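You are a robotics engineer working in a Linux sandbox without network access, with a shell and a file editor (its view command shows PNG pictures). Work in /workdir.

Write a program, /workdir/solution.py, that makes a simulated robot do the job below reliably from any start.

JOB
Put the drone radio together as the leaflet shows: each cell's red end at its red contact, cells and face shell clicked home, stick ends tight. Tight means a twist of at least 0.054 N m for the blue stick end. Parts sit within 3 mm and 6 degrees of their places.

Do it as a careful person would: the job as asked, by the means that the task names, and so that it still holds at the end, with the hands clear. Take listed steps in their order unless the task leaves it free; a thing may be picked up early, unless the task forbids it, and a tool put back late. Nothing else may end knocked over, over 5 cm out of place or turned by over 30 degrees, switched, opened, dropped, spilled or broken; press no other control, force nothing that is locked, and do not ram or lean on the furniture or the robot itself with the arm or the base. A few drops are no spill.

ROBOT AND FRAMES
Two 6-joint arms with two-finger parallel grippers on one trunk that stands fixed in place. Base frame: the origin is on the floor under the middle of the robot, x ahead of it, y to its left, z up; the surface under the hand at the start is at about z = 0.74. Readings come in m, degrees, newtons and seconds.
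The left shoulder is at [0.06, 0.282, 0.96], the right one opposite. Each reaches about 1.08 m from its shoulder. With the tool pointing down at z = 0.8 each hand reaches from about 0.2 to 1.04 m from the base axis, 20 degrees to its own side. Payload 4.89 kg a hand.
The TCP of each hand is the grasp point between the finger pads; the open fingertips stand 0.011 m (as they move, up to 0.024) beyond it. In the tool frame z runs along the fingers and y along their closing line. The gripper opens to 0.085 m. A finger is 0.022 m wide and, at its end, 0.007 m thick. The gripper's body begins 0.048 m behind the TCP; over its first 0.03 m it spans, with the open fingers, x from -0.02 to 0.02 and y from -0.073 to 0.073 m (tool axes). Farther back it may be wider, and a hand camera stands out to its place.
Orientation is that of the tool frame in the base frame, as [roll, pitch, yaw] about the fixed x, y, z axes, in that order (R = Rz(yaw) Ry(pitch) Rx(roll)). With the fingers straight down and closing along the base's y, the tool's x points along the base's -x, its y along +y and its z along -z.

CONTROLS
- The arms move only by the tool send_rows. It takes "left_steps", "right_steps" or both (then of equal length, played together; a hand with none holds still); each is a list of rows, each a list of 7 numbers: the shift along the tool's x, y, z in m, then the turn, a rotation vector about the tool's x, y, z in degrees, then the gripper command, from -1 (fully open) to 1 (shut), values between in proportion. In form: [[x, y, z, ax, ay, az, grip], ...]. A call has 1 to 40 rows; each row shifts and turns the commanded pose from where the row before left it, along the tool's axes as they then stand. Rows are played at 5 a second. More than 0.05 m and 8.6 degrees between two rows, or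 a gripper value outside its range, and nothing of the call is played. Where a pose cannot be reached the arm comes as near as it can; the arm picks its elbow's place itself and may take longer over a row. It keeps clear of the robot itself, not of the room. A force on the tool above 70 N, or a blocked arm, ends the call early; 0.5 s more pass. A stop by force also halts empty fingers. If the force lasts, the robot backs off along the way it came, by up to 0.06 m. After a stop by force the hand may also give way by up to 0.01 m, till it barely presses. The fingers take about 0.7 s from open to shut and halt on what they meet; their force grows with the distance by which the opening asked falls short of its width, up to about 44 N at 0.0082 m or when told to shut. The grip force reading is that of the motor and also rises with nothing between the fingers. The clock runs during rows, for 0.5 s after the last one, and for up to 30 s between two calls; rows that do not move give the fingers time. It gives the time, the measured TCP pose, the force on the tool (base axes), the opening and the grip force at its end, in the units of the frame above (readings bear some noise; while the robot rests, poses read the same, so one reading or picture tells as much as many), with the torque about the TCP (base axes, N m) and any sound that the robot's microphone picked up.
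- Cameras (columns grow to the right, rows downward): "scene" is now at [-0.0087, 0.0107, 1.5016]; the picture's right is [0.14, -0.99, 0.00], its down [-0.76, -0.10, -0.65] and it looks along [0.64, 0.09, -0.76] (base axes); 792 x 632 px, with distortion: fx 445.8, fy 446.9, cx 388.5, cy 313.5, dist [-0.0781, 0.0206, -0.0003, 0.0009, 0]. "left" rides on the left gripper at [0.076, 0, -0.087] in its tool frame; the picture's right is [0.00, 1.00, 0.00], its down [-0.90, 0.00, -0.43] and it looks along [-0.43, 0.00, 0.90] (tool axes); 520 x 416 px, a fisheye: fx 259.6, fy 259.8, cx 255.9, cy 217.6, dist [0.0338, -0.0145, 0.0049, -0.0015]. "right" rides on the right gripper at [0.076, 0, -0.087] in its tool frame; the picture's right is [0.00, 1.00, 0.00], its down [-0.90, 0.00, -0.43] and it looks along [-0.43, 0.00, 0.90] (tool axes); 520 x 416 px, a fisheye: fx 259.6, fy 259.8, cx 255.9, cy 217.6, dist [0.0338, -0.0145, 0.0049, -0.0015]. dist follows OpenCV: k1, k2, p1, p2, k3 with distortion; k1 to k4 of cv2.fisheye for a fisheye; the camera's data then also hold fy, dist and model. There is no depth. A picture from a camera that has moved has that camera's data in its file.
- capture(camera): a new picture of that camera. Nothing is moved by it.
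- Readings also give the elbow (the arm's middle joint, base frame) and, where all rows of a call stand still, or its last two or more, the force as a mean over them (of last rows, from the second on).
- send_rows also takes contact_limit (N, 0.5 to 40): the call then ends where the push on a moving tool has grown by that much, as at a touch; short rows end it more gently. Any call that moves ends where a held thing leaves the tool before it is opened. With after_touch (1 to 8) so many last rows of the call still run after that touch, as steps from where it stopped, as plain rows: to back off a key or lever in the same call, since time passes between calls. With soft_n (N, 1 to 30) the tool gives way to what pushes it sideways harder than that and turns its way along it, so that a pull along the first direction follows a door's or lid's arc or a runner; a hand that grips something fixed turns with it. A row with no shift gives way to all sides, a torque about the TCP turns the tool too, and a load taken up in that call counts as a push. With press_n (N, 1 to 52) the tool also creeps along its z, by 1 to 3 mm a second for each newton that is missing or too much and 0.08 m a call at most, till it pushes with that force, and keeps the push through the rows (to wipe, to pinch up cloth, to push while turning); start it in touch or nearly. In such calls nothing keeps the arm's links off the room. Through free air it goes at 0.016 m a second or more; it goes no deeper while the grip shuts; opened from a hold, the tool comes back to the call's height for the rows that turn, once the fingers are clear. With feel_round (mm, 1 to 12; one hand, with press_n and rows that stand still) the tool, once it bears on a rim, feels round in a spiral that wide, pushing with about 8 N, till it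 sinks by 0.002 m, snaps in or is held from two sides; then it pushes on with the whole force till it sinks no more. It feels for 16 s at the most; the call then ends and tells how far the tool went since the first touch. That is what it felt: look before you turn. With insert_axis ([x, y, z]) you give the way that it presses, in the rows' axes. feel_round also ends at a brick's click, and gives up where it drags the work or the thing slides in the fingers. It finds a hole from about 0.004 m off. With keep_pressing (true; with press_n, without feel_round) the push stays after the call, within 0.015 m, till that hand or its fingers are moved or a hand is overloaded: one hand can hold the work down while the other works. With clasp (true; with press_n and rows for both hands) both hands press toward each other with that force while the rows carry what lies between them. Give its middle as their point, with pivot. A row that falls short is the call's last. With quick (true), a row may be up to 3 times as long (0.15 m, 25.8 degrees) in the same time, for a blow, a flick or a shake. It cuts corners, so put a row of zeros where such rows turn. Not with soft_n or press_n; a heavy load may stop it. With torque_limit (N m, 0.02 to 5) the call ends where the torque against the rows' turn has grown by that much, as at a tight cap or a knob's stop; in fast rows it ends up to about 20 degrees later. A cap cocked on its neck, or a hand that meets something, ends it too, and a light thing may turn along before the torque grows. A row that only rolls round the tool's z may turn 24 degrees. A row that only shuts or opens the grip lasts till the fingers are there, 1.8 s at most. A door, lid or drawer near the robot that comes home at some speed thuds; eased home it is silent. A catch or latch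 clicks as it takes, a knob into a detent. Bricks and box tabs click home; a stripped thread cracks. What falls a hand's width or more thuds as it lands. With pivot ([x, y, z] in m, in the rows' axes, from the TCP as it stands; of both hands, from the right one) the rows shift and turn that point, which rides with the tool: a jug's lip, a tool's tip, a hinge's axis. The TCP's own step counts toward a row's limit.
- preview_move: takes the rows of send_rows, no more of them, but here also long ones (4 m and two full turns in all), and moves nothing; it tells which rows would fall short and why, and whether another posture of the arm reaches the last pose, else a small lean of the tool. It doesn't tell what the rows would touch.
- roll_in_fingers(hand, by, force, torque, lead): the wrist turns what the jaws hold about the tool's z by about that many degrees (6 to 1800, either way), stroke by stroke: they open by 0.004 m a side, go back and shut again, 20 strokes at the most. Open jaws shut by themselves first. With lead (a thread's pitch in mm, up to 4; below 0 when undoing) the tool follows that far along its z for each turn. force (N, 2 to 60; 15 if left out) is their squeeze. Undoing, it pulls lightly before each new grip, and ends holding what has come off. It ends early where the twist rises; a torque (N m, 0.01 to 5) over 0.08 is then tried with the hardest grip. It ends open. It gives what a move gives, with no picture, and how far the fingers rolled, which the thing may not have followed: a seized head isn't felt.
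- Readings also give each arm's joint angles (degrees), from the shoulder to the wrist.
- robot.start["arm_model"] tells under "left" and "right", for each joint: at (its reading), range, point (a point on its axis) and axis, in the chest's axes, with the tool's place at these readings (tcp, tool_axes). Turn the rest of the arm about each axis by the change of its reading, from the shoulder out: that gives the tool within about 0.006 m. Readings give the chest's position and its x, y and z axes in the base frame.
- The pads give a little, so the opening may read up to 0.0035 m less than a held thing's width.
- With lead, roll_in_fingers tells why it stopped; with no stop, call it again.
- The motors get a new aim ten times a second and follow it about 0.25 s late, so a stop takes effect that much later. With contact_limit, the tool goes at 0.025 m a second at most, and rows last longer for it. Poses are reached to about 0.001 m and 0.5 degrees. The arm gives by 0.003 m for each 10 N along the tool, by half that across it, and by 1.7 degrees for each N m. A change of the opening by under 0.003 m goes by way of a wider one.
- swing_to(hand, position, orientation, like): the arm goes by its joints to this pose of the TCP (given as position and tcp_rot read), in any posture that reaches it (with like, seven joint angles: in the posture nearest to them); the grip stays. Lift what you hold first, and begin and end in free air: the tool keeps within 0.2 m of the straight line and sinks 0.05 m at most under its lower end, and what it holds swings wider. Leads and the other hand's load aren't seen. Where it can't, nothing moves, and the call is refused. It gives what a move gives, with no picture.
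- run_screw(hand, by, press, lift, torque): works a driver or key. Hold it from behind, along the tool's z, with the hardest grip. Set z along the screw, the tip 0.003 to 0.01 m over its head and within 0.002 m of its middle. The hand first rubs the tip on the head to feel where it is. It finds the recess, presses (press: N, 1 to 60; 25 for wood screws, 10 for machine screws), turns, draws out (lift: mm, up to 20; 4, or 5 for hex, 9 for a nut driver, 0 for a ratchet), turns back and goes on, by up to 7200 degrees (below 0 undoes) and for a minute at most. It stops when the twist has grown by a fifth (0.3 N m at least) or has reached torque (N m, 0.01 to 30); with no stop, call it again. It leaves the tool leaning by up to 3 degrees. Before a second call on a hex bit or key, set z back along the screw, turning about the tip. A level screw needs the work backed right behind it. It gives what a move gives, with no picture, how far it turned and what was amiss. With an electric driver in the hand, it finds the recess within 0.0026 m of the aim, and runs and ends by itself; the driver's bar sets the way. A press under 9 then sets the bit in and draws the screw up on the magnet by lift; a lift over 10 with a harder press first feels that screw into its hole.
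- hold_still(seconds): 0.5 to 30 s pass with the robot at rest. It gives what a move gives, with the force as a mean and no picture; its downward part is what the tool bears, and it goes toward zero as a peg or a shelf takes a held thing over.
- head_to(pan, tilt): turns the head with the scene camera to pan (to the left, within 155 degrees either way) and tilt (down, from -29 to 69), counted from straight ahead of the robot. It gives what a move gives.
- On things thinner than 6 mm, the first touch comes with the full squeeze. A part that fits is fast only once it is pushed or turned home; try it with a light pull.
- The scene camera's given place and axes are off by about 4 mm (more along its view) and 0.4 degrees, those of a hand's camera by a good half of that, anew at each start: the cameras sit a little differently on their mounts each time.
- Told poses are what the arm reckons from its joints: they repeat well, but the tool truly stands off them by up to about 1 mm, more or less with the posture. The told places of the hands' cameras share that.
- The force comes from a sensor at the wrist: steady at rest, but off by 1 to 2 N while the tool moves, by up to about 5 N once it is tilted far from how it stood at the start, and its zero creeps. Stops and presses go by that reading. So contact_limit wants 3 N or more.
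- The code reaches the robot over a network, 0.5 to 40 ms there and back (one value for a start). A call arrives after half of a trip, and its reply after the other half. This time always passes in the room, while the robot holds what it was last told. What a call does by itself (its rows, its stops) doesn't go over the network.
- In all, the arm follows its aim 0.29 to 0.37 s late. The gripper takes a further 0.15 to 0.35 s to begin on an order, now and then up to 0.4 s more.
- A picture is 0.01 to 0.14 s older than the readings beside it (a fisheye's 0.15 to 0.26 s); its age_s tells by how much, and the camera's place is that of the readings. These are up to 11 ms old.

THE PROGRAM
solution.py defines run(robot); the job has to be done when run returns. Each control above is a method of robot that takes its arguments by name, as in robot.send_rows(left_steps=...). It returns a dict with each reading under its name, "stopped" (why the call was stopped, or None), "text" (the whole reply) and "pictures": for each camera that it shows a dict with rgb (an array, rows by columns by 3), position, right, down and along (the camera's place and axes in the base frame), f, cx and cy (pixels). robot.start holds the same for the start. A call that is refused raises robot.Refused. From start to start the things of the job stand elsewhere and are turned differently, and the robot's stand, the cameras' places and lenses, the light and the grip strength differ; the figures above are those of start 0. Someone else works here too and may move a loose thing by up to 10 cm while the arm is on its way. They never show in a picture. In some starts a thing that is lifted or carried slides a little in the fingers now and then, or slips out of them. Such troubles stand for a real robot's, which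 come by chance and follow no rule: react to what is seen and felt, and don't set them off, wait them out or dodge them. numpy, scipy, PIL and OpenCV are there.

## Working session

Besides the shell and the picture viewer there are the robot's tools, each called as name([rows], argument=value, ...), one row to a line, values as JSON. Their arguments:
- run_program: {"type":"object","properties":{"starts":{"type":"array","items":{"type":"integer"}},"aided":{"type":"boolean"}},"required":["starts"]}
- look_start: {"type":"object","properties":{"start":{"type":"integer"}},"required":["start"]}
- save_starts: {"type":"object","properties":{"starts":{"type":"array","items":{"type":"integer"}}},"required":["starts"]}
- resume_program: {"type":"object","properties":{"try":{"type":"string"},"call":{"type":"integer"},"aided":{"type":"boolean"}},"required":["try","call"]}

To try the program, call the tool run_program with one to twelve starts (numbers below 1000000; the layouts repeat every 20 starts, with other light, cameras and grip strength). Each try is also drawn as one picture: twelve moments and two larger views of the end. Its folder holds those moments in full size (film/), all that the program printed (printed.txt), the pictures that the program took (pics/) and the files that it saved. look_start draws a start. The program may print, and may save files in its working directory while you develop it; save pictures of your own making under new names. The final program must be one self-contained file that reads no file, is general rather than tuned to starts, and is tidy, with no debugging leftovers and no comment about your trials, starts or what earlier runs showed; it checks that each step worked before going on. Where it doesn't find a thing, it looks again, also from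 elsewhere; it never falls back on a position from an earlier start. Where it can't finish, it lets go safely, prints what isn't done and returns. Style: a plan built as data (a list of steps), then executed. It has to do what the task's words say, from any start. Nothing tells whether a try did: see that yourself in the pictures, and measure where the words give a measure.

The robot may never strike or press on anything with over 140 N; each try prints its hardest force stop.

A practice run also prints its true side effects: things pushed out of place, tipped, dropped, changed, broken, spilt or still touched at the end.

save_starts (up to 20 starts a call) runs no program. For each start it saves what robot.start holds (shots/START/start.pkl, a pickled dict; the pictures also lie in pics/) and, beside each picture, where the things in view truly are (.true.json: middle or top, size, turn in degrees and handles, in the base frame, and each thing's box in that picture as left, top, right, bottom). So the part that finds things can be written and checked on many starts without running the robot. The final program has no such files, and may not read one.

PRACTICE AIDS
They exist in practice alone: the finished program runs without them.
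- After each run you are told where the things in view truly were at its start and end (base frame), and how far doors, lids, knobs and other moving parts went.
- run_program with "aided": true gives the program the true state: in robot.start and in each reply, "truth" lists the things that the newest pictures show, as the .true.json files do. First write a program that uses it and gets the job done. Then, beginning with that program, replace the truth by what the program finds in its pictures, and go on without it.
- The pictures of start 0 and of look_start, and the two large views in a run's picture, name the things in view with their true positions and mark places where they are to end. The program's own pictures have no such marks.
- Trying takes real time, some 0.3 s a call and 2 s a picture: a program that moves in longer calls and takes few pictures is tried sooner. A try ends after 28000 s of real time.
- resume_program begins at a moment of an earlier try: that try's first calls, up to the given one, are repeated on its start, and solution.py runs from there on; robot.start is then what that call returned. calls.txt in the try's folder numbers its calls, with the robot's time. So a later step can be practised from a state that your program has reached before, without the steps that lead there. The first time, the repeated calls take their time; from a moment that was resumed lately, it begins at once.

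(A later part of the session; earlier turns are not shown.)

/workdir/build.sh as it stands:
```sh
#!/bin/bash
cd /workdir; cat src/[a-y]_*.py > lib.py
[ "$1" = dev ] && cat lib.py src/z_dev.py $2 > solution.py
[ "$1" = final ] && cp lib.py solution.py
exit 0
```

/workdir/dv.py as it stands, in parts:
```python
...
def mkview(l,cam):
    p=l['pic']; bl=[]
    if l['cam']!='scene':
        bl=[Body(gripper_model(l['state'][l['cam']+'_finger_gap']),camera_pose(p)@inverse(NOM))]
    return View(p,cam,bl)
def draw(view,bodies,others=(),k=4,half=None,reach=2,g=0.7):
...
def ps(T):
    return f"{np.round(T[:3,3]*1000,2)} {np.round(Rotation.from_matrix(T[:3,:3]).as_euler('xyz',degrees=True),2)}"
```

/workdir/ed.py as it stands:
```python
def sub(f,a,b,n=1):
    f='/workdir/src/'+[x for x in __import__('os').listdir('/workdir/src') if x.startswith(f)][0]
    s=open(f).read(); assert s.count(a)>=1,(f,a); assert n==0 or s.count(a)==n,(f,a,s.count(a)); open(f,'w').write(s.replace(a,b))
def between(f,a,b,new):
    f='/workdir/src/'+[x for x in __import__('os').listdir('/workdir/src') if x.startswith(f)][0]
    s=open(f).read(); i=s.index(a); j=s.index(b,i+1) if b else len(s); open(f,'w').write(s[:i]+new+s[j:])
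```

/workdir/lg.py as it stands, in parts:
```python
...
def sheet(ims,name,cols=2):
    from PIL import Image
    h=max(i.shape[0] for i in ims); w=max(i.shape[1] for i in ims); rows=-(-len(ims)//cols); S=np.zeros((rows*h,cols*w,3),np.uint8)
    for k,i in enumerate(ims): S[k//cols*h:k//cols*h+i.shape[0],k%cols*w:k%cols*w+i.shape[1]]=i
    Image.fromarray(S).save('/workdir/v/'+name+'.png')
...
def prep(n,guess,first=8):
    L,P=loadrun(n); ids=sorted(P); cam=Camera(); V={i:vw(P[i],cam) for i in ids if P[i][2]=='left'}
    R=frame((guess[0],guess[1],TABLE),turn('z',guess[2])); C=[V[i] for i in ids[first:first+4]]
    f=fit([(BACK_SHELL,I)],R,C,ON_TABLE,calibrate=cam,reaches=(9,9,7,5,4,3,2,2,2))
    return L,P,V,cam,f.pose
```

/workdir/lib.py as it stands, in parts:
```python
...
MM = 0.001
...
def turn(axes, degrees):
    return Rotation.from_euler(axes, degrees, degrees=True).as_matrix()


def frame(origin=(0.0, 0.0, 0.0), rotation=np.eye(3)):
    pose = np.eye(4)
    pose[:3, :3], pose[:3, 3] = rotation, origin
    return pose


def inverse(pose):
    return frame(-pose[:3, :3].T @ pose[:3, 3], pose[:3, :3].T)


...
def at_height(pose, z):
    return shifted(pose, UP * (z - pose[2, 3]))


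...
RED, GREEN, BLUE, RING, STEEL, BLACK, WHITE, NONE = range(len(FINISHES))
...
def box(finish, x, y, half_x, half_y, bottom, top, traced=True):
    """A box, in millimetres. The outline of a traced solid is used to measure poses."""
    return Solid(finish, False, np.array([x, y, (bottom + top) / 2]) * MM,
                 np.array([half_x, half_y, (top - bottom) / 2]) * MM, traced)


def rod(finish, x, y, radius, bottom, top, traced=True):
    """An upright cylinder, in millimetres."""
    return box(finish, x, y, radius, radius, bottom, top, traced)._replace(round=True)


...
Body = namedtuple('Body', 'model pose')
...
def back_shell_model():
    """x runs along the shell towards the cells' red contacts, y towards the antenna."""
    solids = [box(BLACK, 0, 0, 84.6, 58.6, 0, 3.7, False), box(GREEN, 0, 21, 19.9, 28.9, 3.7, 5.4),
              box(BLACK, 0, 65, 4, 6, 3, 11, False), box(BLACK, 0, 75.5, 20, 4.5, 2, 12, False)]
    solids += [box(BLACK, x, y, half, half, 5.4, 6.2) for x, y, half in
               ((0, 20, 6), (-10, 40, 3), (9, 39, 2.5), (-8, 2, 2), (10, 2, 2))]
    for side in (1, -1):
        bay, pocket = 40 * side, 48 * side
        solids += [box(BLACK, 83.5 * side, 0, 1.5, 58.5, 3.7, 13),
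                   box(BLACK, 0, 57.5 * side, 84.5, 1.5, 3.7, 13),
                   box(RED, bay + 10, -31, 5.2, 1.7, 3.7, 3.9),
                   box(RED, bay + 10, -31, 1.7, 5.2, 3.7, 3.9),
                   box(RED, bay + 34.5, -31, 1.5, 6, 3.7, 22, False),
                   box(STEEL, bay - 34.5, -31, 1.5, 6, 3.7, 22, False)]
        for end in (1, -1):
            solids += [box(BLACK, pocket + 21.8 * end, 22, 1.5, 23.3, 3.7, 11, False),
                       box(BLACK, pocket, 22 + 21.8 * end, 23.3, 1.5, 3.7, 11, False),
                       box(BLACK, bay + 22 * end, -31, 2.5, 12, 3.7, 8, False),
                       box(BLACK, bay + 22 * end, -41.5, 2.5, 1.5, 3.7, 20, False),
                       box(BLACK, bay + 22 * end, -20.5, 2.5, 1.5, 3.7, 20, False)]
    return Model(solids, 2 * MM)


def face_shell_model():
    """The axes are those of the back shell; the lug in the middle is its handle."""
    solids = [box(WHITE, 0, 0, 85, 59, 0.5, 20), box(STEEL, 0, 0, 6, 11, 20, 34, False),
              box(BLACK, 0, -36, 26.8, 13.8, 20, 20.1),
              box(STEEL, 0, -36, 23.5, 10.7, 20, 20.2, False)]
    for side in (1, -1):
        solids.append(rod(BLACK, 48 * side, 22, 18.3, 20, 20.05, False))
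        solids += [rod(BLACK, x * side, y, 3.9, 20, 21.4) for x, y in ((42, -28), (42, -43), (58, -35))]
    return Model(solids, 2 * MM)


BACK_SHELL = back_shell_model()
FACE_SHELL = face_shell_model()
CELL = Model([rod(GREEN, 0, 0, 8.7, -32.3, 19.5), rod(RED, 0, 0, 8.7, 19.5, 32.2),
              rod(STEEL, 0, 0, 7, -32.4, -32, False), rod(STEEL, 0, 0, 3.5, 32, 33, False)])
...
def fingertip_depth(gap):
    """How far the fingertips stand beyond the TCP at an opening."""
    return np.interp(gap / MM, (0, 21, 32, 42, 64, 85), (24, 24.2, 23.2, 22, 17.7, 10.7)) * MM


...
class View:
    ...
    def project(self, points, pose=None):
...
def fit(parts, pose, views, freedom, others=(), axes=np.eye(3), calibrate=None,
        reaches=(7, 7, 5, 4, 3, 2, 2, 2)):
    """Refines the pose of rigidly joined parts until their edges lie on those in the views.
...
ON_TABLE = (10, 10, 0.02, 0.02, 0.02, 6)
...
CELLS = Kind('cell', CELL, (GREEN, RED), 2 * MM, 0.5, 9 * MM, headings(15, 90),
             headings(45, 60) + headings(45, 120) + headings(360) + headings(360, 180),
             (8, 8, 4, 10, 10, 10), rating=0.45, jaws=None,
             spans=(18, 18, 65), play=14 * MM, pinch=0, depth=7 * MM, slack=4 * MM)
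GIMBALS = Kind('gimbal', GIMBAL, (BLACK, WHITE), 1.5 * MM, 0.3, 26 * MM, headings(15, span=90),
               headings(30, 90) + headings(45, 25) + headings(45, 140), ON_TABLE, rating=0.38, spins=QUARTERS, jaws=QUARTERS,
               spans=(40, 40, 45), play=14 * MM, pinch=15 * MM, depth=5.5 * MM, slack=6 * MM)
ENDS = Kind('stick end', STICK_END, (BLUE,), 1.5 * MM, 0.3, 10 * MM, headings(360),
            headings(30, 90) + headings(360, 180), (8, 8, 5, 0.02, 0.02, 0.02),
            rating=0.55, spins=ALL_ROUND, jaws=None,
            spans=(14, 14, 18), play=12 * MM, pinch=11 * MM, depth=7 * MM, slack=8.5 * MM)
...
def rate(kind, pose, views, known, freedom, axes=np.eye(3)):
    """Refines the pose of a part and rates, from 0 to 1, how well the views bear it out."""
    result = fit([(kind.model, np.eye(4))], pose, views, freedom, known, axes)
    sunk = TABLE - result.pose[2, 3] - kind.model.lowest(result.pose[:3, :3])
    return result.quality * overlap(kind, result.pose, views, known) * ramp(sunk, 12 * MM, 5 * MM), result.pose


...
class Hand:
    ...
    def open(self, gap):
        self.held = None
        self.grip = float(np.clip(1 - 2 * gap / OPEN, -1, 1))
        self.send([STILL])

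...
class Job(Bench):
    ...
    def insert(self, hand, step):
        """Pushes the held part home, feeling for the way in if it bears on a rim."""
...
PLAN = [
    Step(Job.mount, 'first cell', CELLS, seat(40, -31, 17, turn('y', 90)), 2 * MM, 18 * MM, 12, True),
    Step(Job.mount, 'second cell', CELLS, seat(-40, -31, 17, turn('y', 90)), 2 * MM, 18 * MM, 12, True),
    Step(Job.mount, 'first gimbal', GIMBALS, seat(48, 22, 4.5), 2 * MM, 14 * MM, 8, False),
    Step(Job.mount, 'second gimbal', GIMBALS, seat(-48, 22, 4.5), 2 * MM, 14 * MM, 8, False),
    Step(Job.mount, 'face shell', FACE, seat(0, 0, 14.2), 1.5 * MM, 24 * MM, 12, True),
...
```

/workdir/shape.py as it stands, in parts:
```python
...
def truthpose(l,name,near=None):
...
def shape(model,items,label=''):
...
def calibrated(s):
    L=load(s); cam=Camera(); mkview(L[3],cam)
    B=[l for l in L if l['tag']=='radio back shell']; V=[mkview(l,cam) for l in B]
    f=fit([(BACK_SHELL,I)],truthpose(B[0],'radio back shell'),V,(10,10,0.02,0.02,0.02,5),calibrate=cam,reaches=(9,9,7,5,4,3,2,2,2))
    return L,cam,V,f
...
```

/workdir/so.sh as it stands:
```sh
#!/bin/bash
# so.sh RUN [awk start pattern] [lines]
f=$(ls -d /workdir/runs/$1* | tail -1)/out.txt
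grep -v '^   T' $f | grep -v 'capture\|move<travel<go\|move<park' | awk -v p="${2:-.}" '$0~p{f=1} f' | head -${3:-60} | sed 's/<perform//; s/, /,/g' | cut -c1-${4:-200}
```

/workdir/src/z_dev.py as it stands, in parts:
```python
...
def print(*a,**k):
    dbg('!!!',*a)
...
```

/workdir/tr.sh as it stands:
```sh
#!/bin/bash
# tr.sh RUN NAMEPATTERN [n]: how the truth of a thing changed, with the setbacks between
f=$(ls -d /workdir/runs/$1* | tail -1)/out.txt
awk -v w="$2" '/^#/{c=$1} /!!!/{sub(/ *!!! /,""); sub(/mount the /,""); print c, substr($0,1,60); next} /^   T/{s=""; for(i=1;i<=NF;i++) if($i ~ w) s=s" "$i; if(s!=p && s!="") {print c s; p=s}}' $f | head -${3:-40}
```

View /workdir/v/a.png

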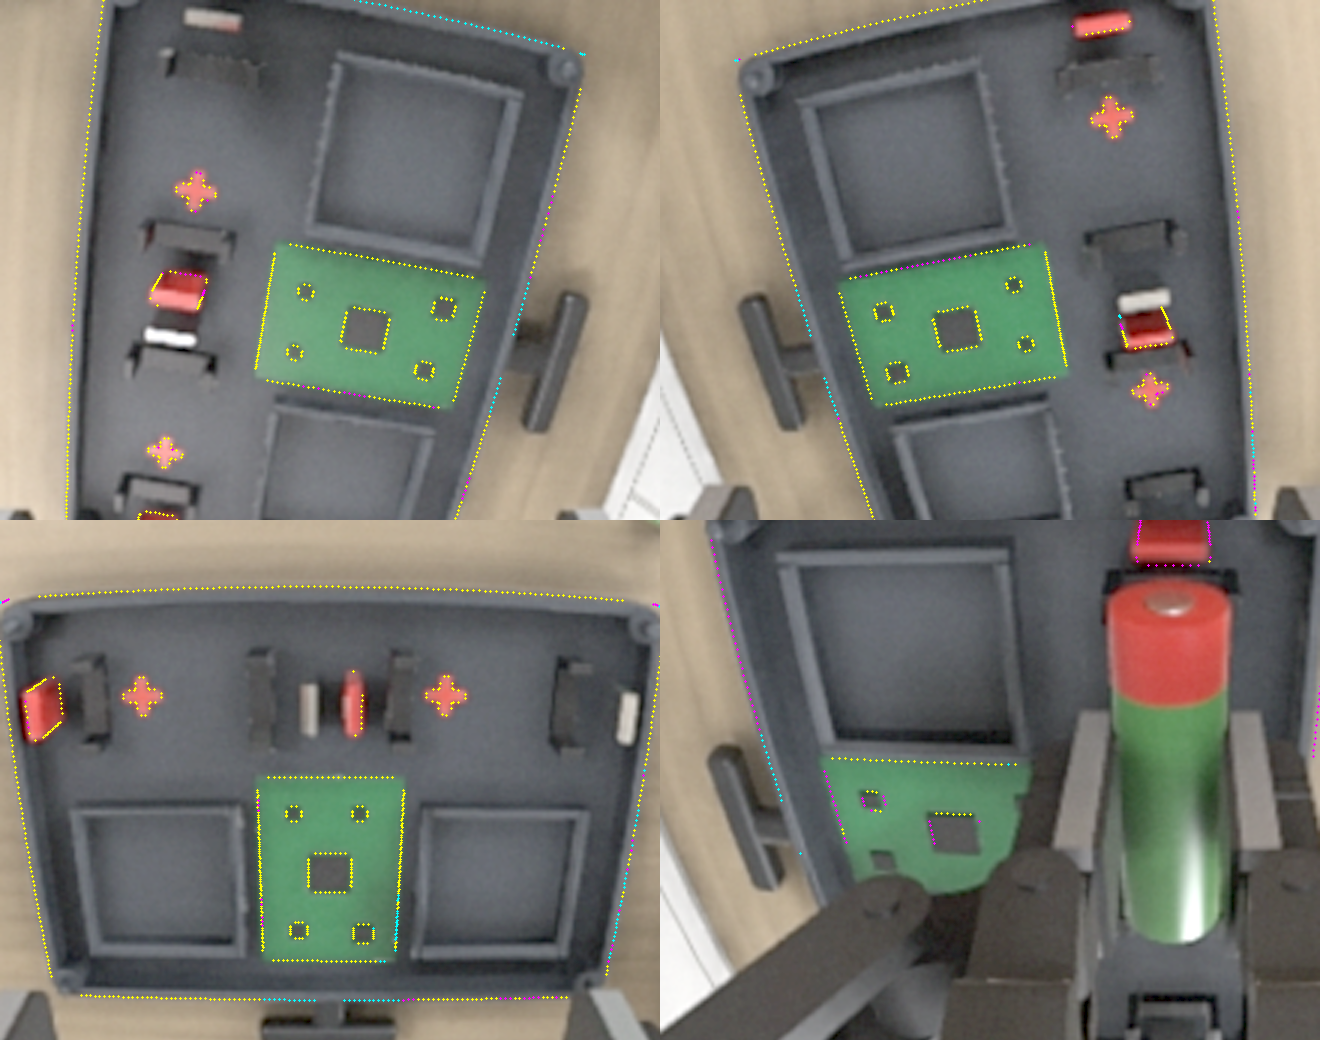

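```bash
cd /workdir && cat > /tmp/e.py <<'E'
import sys; sys.path.insert(0,'/workdir')
from ed import *
sub('b_',"""box(BLACK, 83.5 * side, 0, 1.5, 58.5, 3.7, 13),
                   box(BLACK, 0, 57.5 * side, 84.5, 1.5, 3.7, 13),""","""box(BLACK, 83.5 * side, 0, 1.5, 54, 3.7, 13),
                   box(BLACK, 0, 57.5 * side, 80, 1.5, 3.7, 13),""")
sub('b_',"box(RED, bay + 34.5, -31, 1.5, 6, 3.7, 22, False)","box(RED, bay + 34.5, -31, 1.5, 6, 3.7, 22)")
sub('b_',"""            solids += [box(BLACK, pocket + 21.8 * end, 22, 1.5, 23.3, 3.7, 11, False),
""","""            solids += [rod(BLACK, 80 * side, 54 * end, 5, 3.7, 13, False),
                       box(BLACK, pocket + 21.8 * end, 22, 1.5, 23.3, 3.7, 11, end != side),
""")
sub('b_',"""    solids = [box(WHITE, 0, 0, 85, 59, 0.5, 20), box(STEEL, 0, 0, 6, 11, 20, 34, False),
""","""    solids = [box(WHITE, 0, 0, 85, 54, 0.5, 20), box(WHITE, 0, 0, 80, 59, 0.5, 20),
              box(STEEL, 0, 0, 6, 11, 20, 34, False),
""")
sub('b_',"""        solids.append(rod(BLACK, 48 * side, 22, 18.3, 20, 20.05, False))
""","""        solids.append(rod(BLACK, 48 * side, 22, 18.3, 20, 20.05, False))
        solids += [rod(WHITE, 80 * side, y, 5, 0.5, 20, False) for y in (54, -54)]
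""")
E
python /tmp/e.py && ./build.sh && cat > /tmp/a.py <<'E'
import sys; sys.path.insert(0,'/workdir')
from shape import *
import lg
back=[];face=[]
for s in range(0,20,2):
    L,cam,V,f=calibrated(s); back+=[(v,f.pose) for v in V]; print(round(f.quality,2),end=' ')
    B=[l for l in L if l['tag']=='radio face shell']
    for a,b in zip(B[::2],B[1::2]):
        V=[mkview(a,cam),mkview(b,cam)]; g=fit([(FACE_SHELL,I)],truthpose(a,'radio face shell'),V,ON_TABLE); face+=[(v,g.pose) for v in V]; print('f',round(g.quality,2),end=' ')
for n,g,ii in (('025_start154',(0.5786,0.148,-90),(59,61)),('025_start137',(0.6226,0.1495,-135),(58,60))):
  L,P,V,cam,R=lg.prep(n,g)
  for i in ii:
    v=V[i]; h=[t for t in P[i][3] if t['name']=='lithium cell']; z=max(t['centre'][2] for t in h)
    r,p=rate(CELLS,at_height(R@PLAN[0].seat,z),[v],(),(4,4,4,3,3,3)); v.blinds.append(Body(CELL,p))
    for dx in (0,3,-3):
        f=fit([(BACK_SHELL,I)],R@frame((dx*MM,0,0)),[v],ON_TABLE); print(i,ps(inverse(R)@f.pose),round(f.quality,2))
    back+=[(v,f.pose)]*3
shape(BACK_SHELL,back,'back'); shape(FACE_SHELL,face,'face')
E
python /tmp/a.py
```

```text
0.85 f 1.0 0.94 f 1.0 0.85 f 1.0 0.88 f 0.89 0.9 f 1.0 0.91 f 1.0 0.93 f 1.0 0.9 f 0.91 0.87 f 0.99 0.91 f 1.0 59 [0.12 0.35 0.  ] [ 0.   -0.    0.12] 0.84
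59 [0.13 0.35 0.  ] [ 0.   -0.    0.12] 0.84
59 [0.12 0.35 0.  ] [ 0.   -0.    0.12] 0.84
61 [0.28 0.49 0.  ] [0.   0.   0.03] 0.85
61 [0.28 0.49 0.  ] [0.   0.   0.03] 0.85
61 [0.28 0.49 0.  ] [0.   0.   0.04] 0.85
58 [-0.63 -1.04  0.  ] [ 0.    0.   -0.18] 0.85
58 [-0.63 -1.04  0.  ] [ 0.    0.   -0.18] 0.85
58 [-0.63 -1.04  0.  ] [ 0.    0.   -0.18] 0.85
60 [-0.61 -1.01  0.  ] [ 0.    0.   -0.29] 0.87
60 [-0.6  -1.01  0.  ] [ 0.    0.   -0.28] 0.87
60 [-0.61 -1.01  0.  ] [ 0.    0.   -0.29] 0.87
back
1 green 5886 [ 0.  21.  19.9 28.9  3.7  5.4] -> [-0.01 -0.02 -0.03  0.03  0.93 -0.07] rms 0.17 0.14
4 black 662 [ 0.  20.   6.   6.   5.4  6.2] -> [-0.01  0.03 -0.01  0.02 -0.   -0.03] rms 0.10 0.10
5 black 256 [-10.   40.    3.    3.    5.4   6.2] -> [ 0.02  0.02 -0.01  0.04 -0.   -0.13] rms 0.12 0.11
6 black 294 [ 9.  39.   2.5  2.5  5.4  6.2] -> [ 0.01  0.05 -0.02  0.05 -0.   -0.12] rms 0.12 0.11
7 black 123 [-8.   2.   2.   2.   5.4  6.2] -> [-0.05 -0.01  0.01  0.   -0.   -0.02] rms 0.10 0.10
8 black 122 [10.   2.   2.   2.   5.4  6.2] -> [-0.02 -0.01 -0.01  0.02 -0.   -0.01] rms 0.12 0.10
9 black 1691 [83.5  0.   1.5 54.   3.7 13. ] -> [ 0.    0.07  0.   -0.05 -0.    0.03] rms 0.14 0.15
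10 black 2106 [ 0.  57.5 80.   1.5  3.7 13. ] -> [ 0.08  0.05 -0.01  0.05 -0.97 -0.1 ] rms 0.18 0.16
11 red 156 [ 50.  -31.    5.2   1.7   3.7   3.9] -> [-0.   -0.02  0.   -0.03 -0.    0.13] rms 0.16 0.17
12 red 156 [ 50.  -31.    1.7   5.2   3.7   3.9] -> [-0.01 -0.    0.    0.   -0.    0.04] rms 0.15 0.15
13 red 1032 [ 74.5 -31.    1.5   6.    3.7  22. ] -> [ 0.19 -0.07  0.13  0.12 -0.02 -0.31] rms 0.29 0.17
22 black 246 [26.2 22.   1.5 23.3  3.7 11. ] -> [-0.2  -0.    0.2  -0.   -0.   -0.17] rms 0.34 0.11
27 black 1523 [-83.5   0.    1.5  54.    3.7  13. ] -> [-0.03 -0.02  0.03 -0.05 -0.   -0.06] rms 0.17 0.16
28 black 2663 [  0.  -57.5  80.    1.5   3.7  13. ] -> [-0.05 -0.01 -0.17  0.01 -1.72 -0.  ] rms 0.14 0.12
29 red 154 [-30.  -31.    5.2   1.7   3.7   3.9] -> [-0.   -0.01  0.   -0.06 -0.    0.1 ] rms 0.16 0.14
30 red 156 [-30.  -31.    1.7   5.2   3.7   3.9] -> [-0.06 -0.   -0.02 -0.   -0.    0.06] rms 0.15 0.14
31 red 783 [ -5.5 -31.    1.5   6.    3.7  22. ] -> [ 0.06 -0.05  0.08 -0.01  0.04 -0.35] rms 0.22 0.21
face
0 white 2597 [ 0.   0.  85.  54.   0.5 20. ] -> [ 0.01  0.01  0.07  0.1  -0.43  0.02] rms 0.16 0.17
1 white 2571 [ 0.   0.  80.  59.   0.5 20. ] -> [ 0.2   0.02 -0.38  0.14  0.61 -0.05] rms 0.17 0.15
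3 black 1379 [  0.  -36.   26.8  13.8  20.   20.1] -> [-0.   -0.04  0.03  0.04 -0.   -0.15] rms 0.14 0.12
8 black 139 [ 42.  -28.    3.9   3.9  20.   21.4] -> [ 0.03 -0.04  0.07 -0.   -0.   -0.09] rms 0.14 0.13
9 black 143 [ 42.  -43.    3.9   3.9  20.   21.4] -> [-0.   -0.04  0.08 -0.   -0.   -0.1 ] rms 0.16 0.12
10 black 137 [ 58.  -35.    3.9   3.9  20.   21.4] -> [ 0.   -0.03  0.07 -0.   -0.    0.02] rms 0.15 0.12
14 black 157 [-42.  -28.    3.9   3.9  20.   21.4] -> [ 0.   -0.03  0.07 -0.   -0.   -0.09] rms 0.16 0.12
15 black 159 [-42.  -43.    3.9   3.9  20.   21.4] -> [ 0.03 -0.06  0.08 -0.   -0.   -0.06] rms 0.16 0.12
16 black 160 [-58.  -35.    3.9   3.9  20.   21.4] -> [ 0.01 -0.04  0.07 -0.   -0.   -0.07] rms 0.15 0.12
```

```bash
cd /workdir && cat > /tmp/e.py <<'E'
import sys; sys.path.insert(0,'/workdir')
from ed import *
sub('b_',"box(RED, bay + 34.5, -31, 1.5, 6, 3.7, 22)","box(RED, bay + 34.6, -31, 1.6, 6.1, 3.7, 21.7)")
sub('b_',"box(BLACK, pocket + 21.8 * end, 22, 1.5, 23.3, 3.7, 11, end != side)","box(BLACK, pocket + 22 * end, 22, 1.7, 23.3, 3.7, 10.85, end != side)")
E
python /tmp/e.py; ./build.sh; cat > hs.py <<'E'
import sys,re,glob,numpy as np
np.set_printoptions(precision=2,suppress=True,linewidth=200)
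D={}; 
for f in sorted(sum([glob.glob(f'/workdir/runs/{p}*/out.txt') for p in sys.argv[1:]],[])):
    k=None
    for l in open(f):
        if 'open<shut<pick' in l:
            g=float(re.search(r' g([\d.]+)/',l)[1]); k={12:'face',14:'end',18:'cell',40:'gimbal',22:'face22'}.get(round(g/2)*2); H=[]; fr=False; press=None
        elif l.startswith('   held') and k:
            m=re.findall(r'\[(.*?)\]',l)
            if len(m)==2: H.append([float(l.split()[1]),*eval(m[0]),eval(m[1])[1]])
        elif ' insert<mount' in l and 'since the first' in l: fr=eval(re.search(r'touch: (\[.*?\])',l)[1])
        elif '>>>' in l and k and len(H)==2: D.setdefault(k,[]).append((H[0]+H[1],fr)); k=None
        elif '!!!' in l: k=None
for k,v in D.items():
    A=np.array([a for a,_ in v]); F=np.array([f for _,f in v if f]).reshape(-1,3)*1000
    print(k,len(A),'feel_round',len(F),F.mean(0) if len(F) else '')
    for q in (10,50,90): print('   ',q,np.percentile(A,q,axis=0))
E
python hs.py 022 024 025
```

```text
cell 43 feel_round 4 [ 2.27 -0.3  -1.62]
    10 [ 0.64 -0.3  -0.08 -0.8  -1.68  0.64 -0.1   0.   -0.4  -0.2 ]
    50 [ 0.73  0.2   0.3  -0.1  -0.4   0.71  0.    0.   -0.1   0.1 ]
    90 [0.8  0.8  0.6  0.58 1.62 0.78 0.18 0.1  0.2  0.58]
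gimbal 37 feel_round 10 [ 0.35 -0.1  -4.81]
    10 [ 0.38 -0.18 -0.04 -0.7  -1.4   0.37 -1.3   0.    0.1  -1.94]
    50 [ 0.48  0.2   0.4  -0.3  -0.6   0.42 -0.7   0.    0.9  -1.1 ]
    90 [ 0.54  0.7   0.7   3.3  -0.2   0.48 -0.06  0.    1.6  -0.06]
face 15 feel_round 0 
    10 [ 0.52 -0.16  0.1  -0.16 -0.3   0.69 -0.06  0.    0.   -0.16]
    50 [0.57 0.2  0.2  0.2  0.   0.73 0.   0.   0.1  0.  ]
    90 [0.59 0.5  0.4  0.62 0.1  0.75 0.16 0.1  0.1  0.1 ]
end 28 feel_round 17 [-0.57 -1.05 -3.37]
    10 [ 0.83 -0.26  0.1  -0.5   0.14  0.84 -0.2   0.   -0.3   0.3 ]
    50 [ 0.93  0.3   0.3  -0.1   0.7   0.93  0.    0.1  -0.2   0.6 ]
    90 [0.95 0.5  0.63 0.13 1.6  0.94 0.03 0.2  0.03 0.93]
face22 1 feel_round 0 
    10 [ 0.56  0.    0.4   0.1   0.    0.81  0.    0.    0.1  -0.1 ]
    50 [ 0.56  0.    0.4   0.1   0.    0.81  0.    0.    0.1  -0.1 ]
    90 [ 0.56  0.    0.4   0.1   0.    0.81  0.    0.    0.1  -0.1 ]
```

```bash
cd /workdir && grep -h 'insert<mount' runs/02[245]*/out.txt | grep 'since the first' | grep ' g1[34]\.' | sed 's/.* \([lr]\) p\[\(.*\)\] r\[\(.*\)\] F.*touch: \[\([^]]*\)\]\(.*\)/\1 \3 \4 \5/' | cut -c1-110; cat > /tmp/a.py <<'E'
import sys,re; sys.path.insert(0,'/workdir')
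from lg import *
def stations(n):
    out=[];k=None;radio=None
    for l in open(glob.glob(f'/workdir/runs/{n}*')[-1]+'/out.txt'):
        if 'open<shut<pick' in l:
            g=float(re.search(r' g([\d.]+)/',l)[1]); k={14:ENDS,40:GIMBALS}.get(round(g/2)*2); H=[]
        elif 'capture left look<look_from<take_stock' in l and k: H.append([int(l.split()[0][1:])])
        elif 'fit measure_radio back 1' in l and k and H:
            m=re.findall(r'\[(.*?)\]',l); H[-1].append(frame(np.array(eval(m[0]))/1000,turn('z',eval(m[1])[0])))
        elif '>>>' in l and k and len(H)==2: out.append((k,l.split()[1],H)); k=None
        elif '!!!' in l: k=None
    return out
def firstradio(n):
    for l in open(glob.glob(f'/workdir/runs/{n}*')[-1]+'/out.txt'):
        if 'fit calibrate' in l:
            m=re.findall(r'\[(.*?)\]',l); return (*np.array(eval(m[0]))[:2]/1000,eval(m[1])[0])
if __name__=='__main__':
  ims=[]
  for n in ('022_start126','022_start129','022_start131','022_start132'):
    L,P,V,cam,R=prep(n,firstradio(n))
    for k,which,H in stations(n):
        if k is not GIMBALS: continue
        mounted=[(BACK_SHELL,I)]+[(s.kind.model,s.seat) for s in PLAN[:2+(which=='second')]]
        t0=frame((0,0,fingertip_depth(0.04)-k.depth+k.pinch),turn('x',180))
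        for i,Rr in H:
            v=V[i]; B=[Body(m,Rr@p) for m,p in mounted]; s=''
            for o in ((),B):
                r,p=rate(k,v.tool@t0,[v],o,(2,.5,2,.5,4,.5),v.tool[:3,:3]); s+='  %.2f %s'%(r,ps(inverse(v.tool)@p@inverse(t0)))
            print(n[-3:],i,s)
            if len(ims)<4: ims.append(draw(v,[Body(k.model,p)],B,k=3,half=85,g=0.55))
  sheet(ims,'a')
E
cp /tmp/a.py st.py; python /tmp/a.py
```

```text
l -179.6,1.0,173.6 -0.0013,-0.0004,-0.005  | stopped in row 3 (left hand): it sank and bears again,or is held 
l -179.6,0.7,-175.6 -0.0014,0.0004,-0.0049  | stopped in row 3 (left hand): it sank and bears again,or is held
l -179.8,1.2,-175.9 -0.0007,-0.0009,-0.0049  | stopped in row 3 (left hand): it sank and bears again,or is hel
l -179.9,0.7,-176.3 -0.0007,-0.0008,-0.0049  | stopped in row 3 (left hand): it sank and bears again,or is hel
l 179.8,1.8,173.2 0.0004,-0.0031,0.0 
l 179.9,1.0,177.0 0.0006,-0.003,-0.0001 
l 180.0,1.3,174.6 0.0006,-0.0026,0.0 
l 179.9,0.9,174.7 0.0001,0.0001,-0.0049 
l 179.6,1.1,-177.7 -0.0016,-0.0002,-0.005  | stopped in row 3 (left hand): it sank and bears again,or is held 
l -180.0,2.0,177.2 0.0008,-0.0027,-0.0001 
l -180.0,1.5,178.9 -0.0028,0.0006,-0.005  | stopped in row 3 (left hand): it sank and bears again,or is held f
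l 179.8,1.9,176.7 -0.0002,-0.0034,-0.0001 
l -179.7,0.4,177.5 -0.0028,-0.003,-0.0056  | stopped in row 3 (left hand): it sank and bears again,or is held 
l -179.7,1.5,174.5 -0.0002,-0.0029,-0.0009 
l -179.6,1.3,177.1 -0.0018,0.0019,-0.0052 
l -179.9,1.5,176.1 0.0023,0.0017,-0.0049 
l 179.9,0.4,173.4 -0.001,0.0005,-0.0058 
126 83   0.47 [ 0.34  0.61 -0.4 ] [ 0.34 -0.17 -0.07]  0.73 [ 0.17  0.6  -0.18] [ 0.35 -0.5  -0.05]
126 85   0.42 [ 0.09  0.6  -0.06] [ 0.28 -0.58 -0.03]  0.76 [ 0.09  0.6  -0.07] [ 0.31 -0.55 -0.04]
126 106   0.36 [0.6  0.49 0.1 ] [ 0.13 -0.7   0.07]  0.75 [0.49 0.48 0.25] [ 0.15 -0.89 -0.  ]
126 108   0.38 [0.45 0.49 0.3 ] [ 0.06 -0.83  0.07]  0.72 [0.57 0.49 0.13] [ 0.11 -0.7   0.01]
129 83   0.50 [0.04 0.37 0.27] [ 0.13 -0.16  0.07]  0.70 [-0.08  0.36  0.43] [ 0.19 -0.35 -0.11]
129 85   0.42 [0.03 0.38 0.28] [ 0.06 -0.18  0.07]  0.76 [-0.03  0.38  0.35] [ 0.12 -0.27 -0.02]
129 106   0.54 [ 0.7   0.45 -0.27] [ 0.05 -0.38  0.15]  0.77 [0.39 0.43 0.13] [ 0.1  -0.98  0.08]
129 108   0.44 [0.49 0.42 0.02] [ 0.14 -0.8   0.08]  0.78 [0.47 0.41 0.05] [ 0.24 -0.81 -0.03]
131 83   0.31 [ 0.1   0.77 -0.36] [ 0.27 -0.54 -0.05]  0.47 [ 0.02  0.77 -0.28] [ 0.3  -0.72 -0.06]
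131 85   0.41 [-0.1   0.78 -0.13] [ 0.2  -0.9   0.05]  0.75 [-0.11  0.78 -0.12] [ 0.28 -0.9  -0.01]
131 107   0.34 [ 1.31  0.65 -0.09] [ 0.14 -0.93  0.01]  0.72 [1.13 0.67 0.15] [ 0.14 -1.24 -0.  ]
131 109   0.35 [ 1.26  0.66 -0.02] [ 0.09 -0.93  0.04]  0.68 [ 1.25  0.64 -0.03] [ 0.16 -1.08 -0.01]
132 87   0.41 [ 0.43  0.95 -0.31] [ 0.15 -0.76  0.12]  0.63 [-0.07  0.94  0.32] [ 0.13 -1.61  0.14]
132 89   0.35 [ 0.29  0.94 -0.17] [ 0.24 -1.17  0.08]  0.66 [ 0.15  0.94 -0.01] [ 0.31 -1.47  0.01]
132 111   0.40 [ 0.67  0.85 -0.56] [ 0.17 -0.73 -0.11]  0.62 [ 0.42  0.84 -0.23] [ 0.2  -1.12 -0.13]
132 113   0.34 [ 0.64  0.84 -0.57] [ 0.09 -0.98  0.09]  0.68 [ 0.52  0.85 -0.43] [ 0.16 -1.27 -0.01]
```

View /workdir/v/a.png

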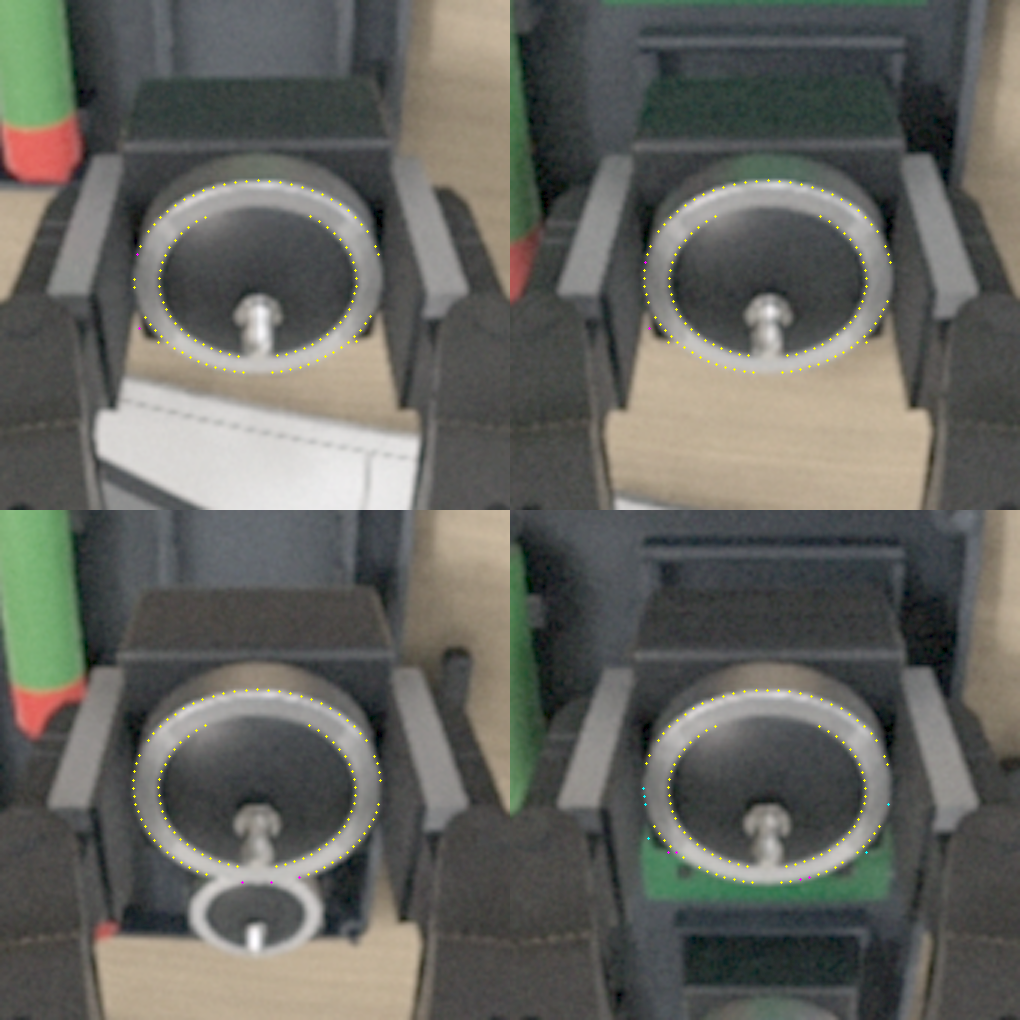

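```bash
cd /workdir && for f in runs/02[245]*/out.txt; do grep -v '^   T\|capture\|move<\|open<\|fit' $f | grep -B1 -A1 'insert<mount.* g1[34]\..*touch: .*,-\?0.000.\?\] *$' | sed 's/ r\[[^]]*\]//; s/stopped in row//; s/(left hand)//; s/the left tool went since the first//' | cut -c1-150; done; echo; grep -h 'feel<insert' runs/02[245]*/out.txt | grep ' g1[34]\.' | sed 's/.*p\[[^,]*,[^,]*,\([^]]*\)\].*/\1/' | sort -n | tr '\n' ' '
```

```text
#220 t509 feel<insert<mount [11,5] l p[659.2,84.5,815.8] F[-0.2,1.1,1.0] Tz0.01 g13.9/38  5 : TOUCH
#221 t527 insert<mount<carry_out [3,8,3] l p[659.7,81.6,811.1] F[0.13,0.5,7.39] Tz0.01 g13.9/38  touch: [0.0006,-0.003,-0.0001]
   >>> second stick end 0.93 [0.1 0.3 0.3] 0.8
#378 t724 feel<insert<mount [11,5] l p[753.3,21.5,815.2] F[0.0,0.3,-0.2] Tz0.02 g14.0/25  5 : TOUCH
#379 t741 insert<mount<carry_out [3,8,3] l p[754.6,18.2,810.8] F[-0.45,0.57,7.99] Tz0.03 g14.0/25  touch: [0.0008,-0.0027,-0.0001]
   >>> first stick end 0.98 [-0.2 -0.5  1.1] 1.3
#338 t724 feel<insert<mount [11,5] l p[626.0,57.1,816.3] F[-0.2,-0.3,1.2] Tz0.02 g14.0/34  5 : TOUCH
#339 t742 insert<mount<carry_out [3,8,3] l p[626.1,53.5,811.5] F[-0.26,-0.21,7.98] Tz0.03 g14.0/33  touch: [-0.0002,-0.0034,-0.0001]
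   >>> first stick end 0.99 [-0.1 -0.5  0.7] 0.9
#453 t1002 feel<insert<mount [11,5] l p[724.3,197.5,816.2] F[0.7,0.2,-2.9] Tz-0.01 g14.0/26  5 : TOUCH
#454 t1020 insert<mount<carry_out [3,8,3] l p[724.6,194.8,812.0] F[0.31,0.37,7.44] Tz0.01 g14.0/26  touch: [-0.0002,-0.0029,-0.0009]
   >>> second stick end 0.98 [ 0.3 -0.6  0.1] 1.1

808.6 809.3 810.9 810.9 811.5 811.5 811.9 812.2 812.5 813.6 813.6 815.2 815.7 815.8 815.9 816.0 816.2 816.3 816.7 817.1 817.2 817.6 817.6 817.7 817.8 817.9 817.9 818.1 
```

```bash
cd /workdir && ./tr.sh 025_start139 '^end' 60 | awk '/DROP first stick/{f=1} f' | head -14 | cut -c1-120;  ./so.sh 025_start139 'DROP first stick' 200 190 | grep 'sight\|grasp\|landing\|shut<pick\|fit rate end 3' | head -24
```

```text
#258 DROP first stick end 0.61 [664.6, -12.4, 806.0] [4.2, 0.1, -
#260 first stick end: the stick end slipped out of the fingers
#265 end[406,-97,749]y-109t0 end[660,10,749]y34t180
#277 first stick end: the stick end has to be taken afresh
#284 end[406,-97,749]y-109t0 end[491,58,747]y142t86
#298 first stick end: the stick end has to be taken afresh
#305 end[406,-97,749]y-109t0 end[489,65,749]y-8t180
#317 first stick end: the stick end has to be taken afresh
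#324 end[406,-97,749]y-109t0 end[488,73,747]y141t86
#338 first stick end: the stick end has to be taken afresh
#345 end[406,-97,749]y-109t0 end[490,77,749]y38t180
#357 first stick end: the stick end has to be taken afresh
#364 end[406,-97,749]y-109t0 end[488,86,747]y-21t86
#378 first stick end: the stick end has to be taken afresh
   sight stick end 2  0.75 [660,10,748] 
   grasp 33.0 [654.1,3.9,768.1] [0.354,0.354,-0.866] h45 [14.  26.   2.9]
#277 t563 open<shut<pick [1] l p[654.6,4.8,768.0] r[179.7,29.8,-135.4] F[-0.45,-1.24,1.23] Tz0.08 g13.0/28 
   landing [480.0,48.0,761.7] [0.433,0.75,-0.5] [0.2 0.4 0.6] (np.float64(60.0),1)
   sight stick end 2  0.23 [487,56,744] 
   sight stick end 2 fallen 0.93 [491,57,747] [0.61,0.79,0.03]
   fit rate end 3 [485.6,50.1,746.5] [0.595,0.804,0.028] d [-0.0,-0.1,0.3] 1.2deg q0.99
   fit rate end 3 [496.5,65.0,747.7] [-0.598,-0.801,-0.043] d [-0.0,0.2,0.7] 0.9deg q0.96
   grasp 13.9 [484.8,49.4,768.1] [0.299,0.401,-0.866] h53 [14.  26.   2.5]
#298 t611 open<shut<pick [1] l p[484.9,49.3,768.0] r[179.9,29.8,-126.4] F[-0.37,-1.18,1.98] Tz0.1 g11.9/27 
   landing [480.0,48.0,761.8] [0.433,0.75,-0.5] [ 0.  -0.   0.5] (np.float64(60.0),0)
   sight stick end 2  0.79 [490,65,748] 
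   grasp 32.8 [481.3,64.8,768.1] [0.5,-0.0,-0.866] h0 [14.  26.   2.6]
#317 t656 open<shut<pick [1] l p[481.7,64.6,767.6] r[-179.8,29.7,180.0] F[0.21,-0.98,1.13] Tz0.14 g13.0/28 
   landing [480.0,60.0,761.7] [0.433,0.75,-0.5] [0.5 0.1 0.7] (np.float64(60.0),1)
   sight stick end 2  0.22 [485,71,744] 
   sight stick end 2 fallen 0.93 [488,73,747] [0.51,0.86,-0.0]
   fit rate end 3 [483.9,64.9,746.0] [0.484,0.874,0.038] d [0.6,-0.1,-0.9] 2.8deg q0.99
   fit rate end 3 [492.6,81.0,747.6] [-0.491,-0.868,-0.075] d [-0.1,0.1,0.9] 2.2deg q0.93
   grasp 14.1 [483.0,64.0,768.1] [0.246,0.435,-0.866] h60 [14. 26.  2.]
#338 t704 open<shut<pick [1] l p[483.9,64.9,767.9] r[-179.9,29.8,-118.6] F[-0.71,-1.32,1.97] Tz0.04 g12.2/28 
   landing [480.0,60.0,761.7] [0.433,0.75,-0.5] [ 0.  -0.1  0.7] (np.float64(60.0),0)
   sight stick end 2  0.77 [489,77,749] 
   grasp 32.8 [481.3,76.9,768.1] [0.5,-0.0,-0.866] h0 [14.  26.   3.3]
```

```bash
cd /workdir && ./so.sh 025_start150 'DROP second gimbal' 200 190 | grep 'sight g\|>>>\|measure_radio\|!!!' | head -14; grep -n 'capture' runs/025_start150/out.txt | awk -F'#' '{split($2,a," "); if(a[1]>225 && a[1]<262) print $2}' | cut -c1-60; grep '   T' runs/025_start150/out.txt | tail -1; ./tr.sh 025_start150 '^shell' 12 | cut -c1-100
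```

```text
   !!! DROP second gimbal 0.78 [654.6,182.1,805.3] [86.0,-0.2,0.1]
   !!! mount the second gimbal: the gimbal slipped out of the fingers
   fit measure_radio back 2 [698.1,158.0,740.0] [-88.5,0.0,0.0] d [0.1,-0.1,0.0] 0.0deg q0.73
   >>> second gimbal 0.03 [-0.7  1.  -0.4] 0.9
   sight gimbal 2  0.05 [625,192,763] 
   sight gimbal 2 fallen 0.39 [611,188,759] [-1.0,-0.05,0.08] ; 0.10 [753,151,781] [0.94,-0.11,0.33] ; 0.05 [766,154,760] [0.53,-0.82,-0.24]
   sight gimbal 2  0.07 [625,192,763] 
   sight gimbal 2 fallen 0.25 [606,193,768] [-0.98,-0.19,0.04] ; 0.06 [621,237,763] [0.63,0.42,-0.66] ; 0.02 [517,248,791] [0.98,0.16,0.13]
   !!! mount the second gimbal: the gimbal is not where it was
   fit measure_radio back 2 [698.1,157.9,740.0] [-88.5,0.0,0.0] d [0.0,-0.0,0.0] 0.0deg q0.73
   >>> second gimbal 0.04 [-0.3  3.4 -1.8] 6.2
   sight gimbal 8  0.05 [625,195,763]  ; 0.04 [855,-129,763]  ; 0.03 [884,64,763] 
   sight gimbal 8 fallen 0.56 [613,189,757] [-1.0,0.02,-0.04] ; 0.21 [842,-135,773] [0.74,0.03,0.67] ; 0.14 [861,33,776] [0.84,-0.01,-0.54]
   sight gimbal 2  0.06 [625,194,763] 
227 capture left look<look_from<look_twice
229 capture left look<look_from<look_twice
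231 capture left look<look_from<look_twice
233 capture left look<look_from<look_twice
235 capture left look<look_from<look_twice
237 capture left look<look_from<look_twice
239 capture left look<look_from<survey
241 capture left look<look_from<survey
243 capture left look<look_from<survey
245 capture left look<look_from<survey
247 capture left look<look_from<survey
249 capture left look<look_from<survey
251 capture left look<look_from<survey
253 capture left look<look_from<survey
256 capture right look<look_from<calibrate
258 capture right look<look_from<calibrate
260 capture right look<look_from<calibrate
   T  shell[708,158,751]y-88t0 gimbal[721,110,766]y2t0 gimbal[614,188,760]y-168t90 m cell[666,197,757]y-88t12 m cell[668,117,757]y-88t12  shell[532,278,757]y-151t0 ck end[510,-124,749]y41t0 ck end[664,-239,749]y149t0
#3 shell[667,69,751]y-90t0 shell[532,278,757]y-151t0
#34 first cell: the fingers met something
#50 first cell: the cell has to be taken afresh
#57 shell[708,160,751]y-89t0 shell[532,278,757]y-151t0
#79 DROP first cell 0.62 [581.5, 70.4, 814.3] [0.116, -0.993, 0.
#81 first cell: the cell slipped out of the fingers
#109 shell[708,159,751]y-88t0 shell[532,278,757]y-151t0
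#123 DROP second cell 0.24 [546.2, -99.4, 783.8] [0.569, -0.823, 
#125 second cell: the cell slipped out of the fingers
#153 shell[708,158,751]y-88t0 shell[532,278,757]y-151t0
#167 DROP first gimbal 1.0 [720.6, 109.6, 774.3] [91.5, -0.0, -0.
#169 first gimbal: the gimbal slipped out of the fingers
```

```bash
cd /workdir && cat > /tmp/a.py <<'E'
import sys,re; sys.path.insert(0,'/workdir')
from st import *
def crop(v,p,h=32,k=5,g=0.7):
    c=np.round(v.project(np.array(p))).astype(int); im=gam(np.clip(v.image,0,255).astype(np.uint8),g)
    return cv2.resize(cv2.copyMakeBorder(im,h,h,h,h,0)[c[1]:c[1]+2*h,c[0]:c[0]+2*h],None,fx=k,fy=k,interpolation=cv2.INTER_CUBIC)
if __name__=='__main__':
  n='025_start139'; L,P,V,cam,R=prep(n,firstradio(n)); ids=[i for i in sorted(V) if 284<i<297]; print(ids)
  ims=[crop(V[i],(0.491,0.057,0.747)) for i in ids[-4:]]
  n='025_start150'; L,P,V,cam,R=prep(n,firstradio(n))
  ims+=[crop(V[i],(0.614,0.188,0.76),h=53,k=3) for i in (231,233,235,237)]
  sheet(ims,'a',4)
E
cp /tmp/a.py cr.py; python /tmp/a.py
```

```text
[286, 288, 290, 292, 294]
```

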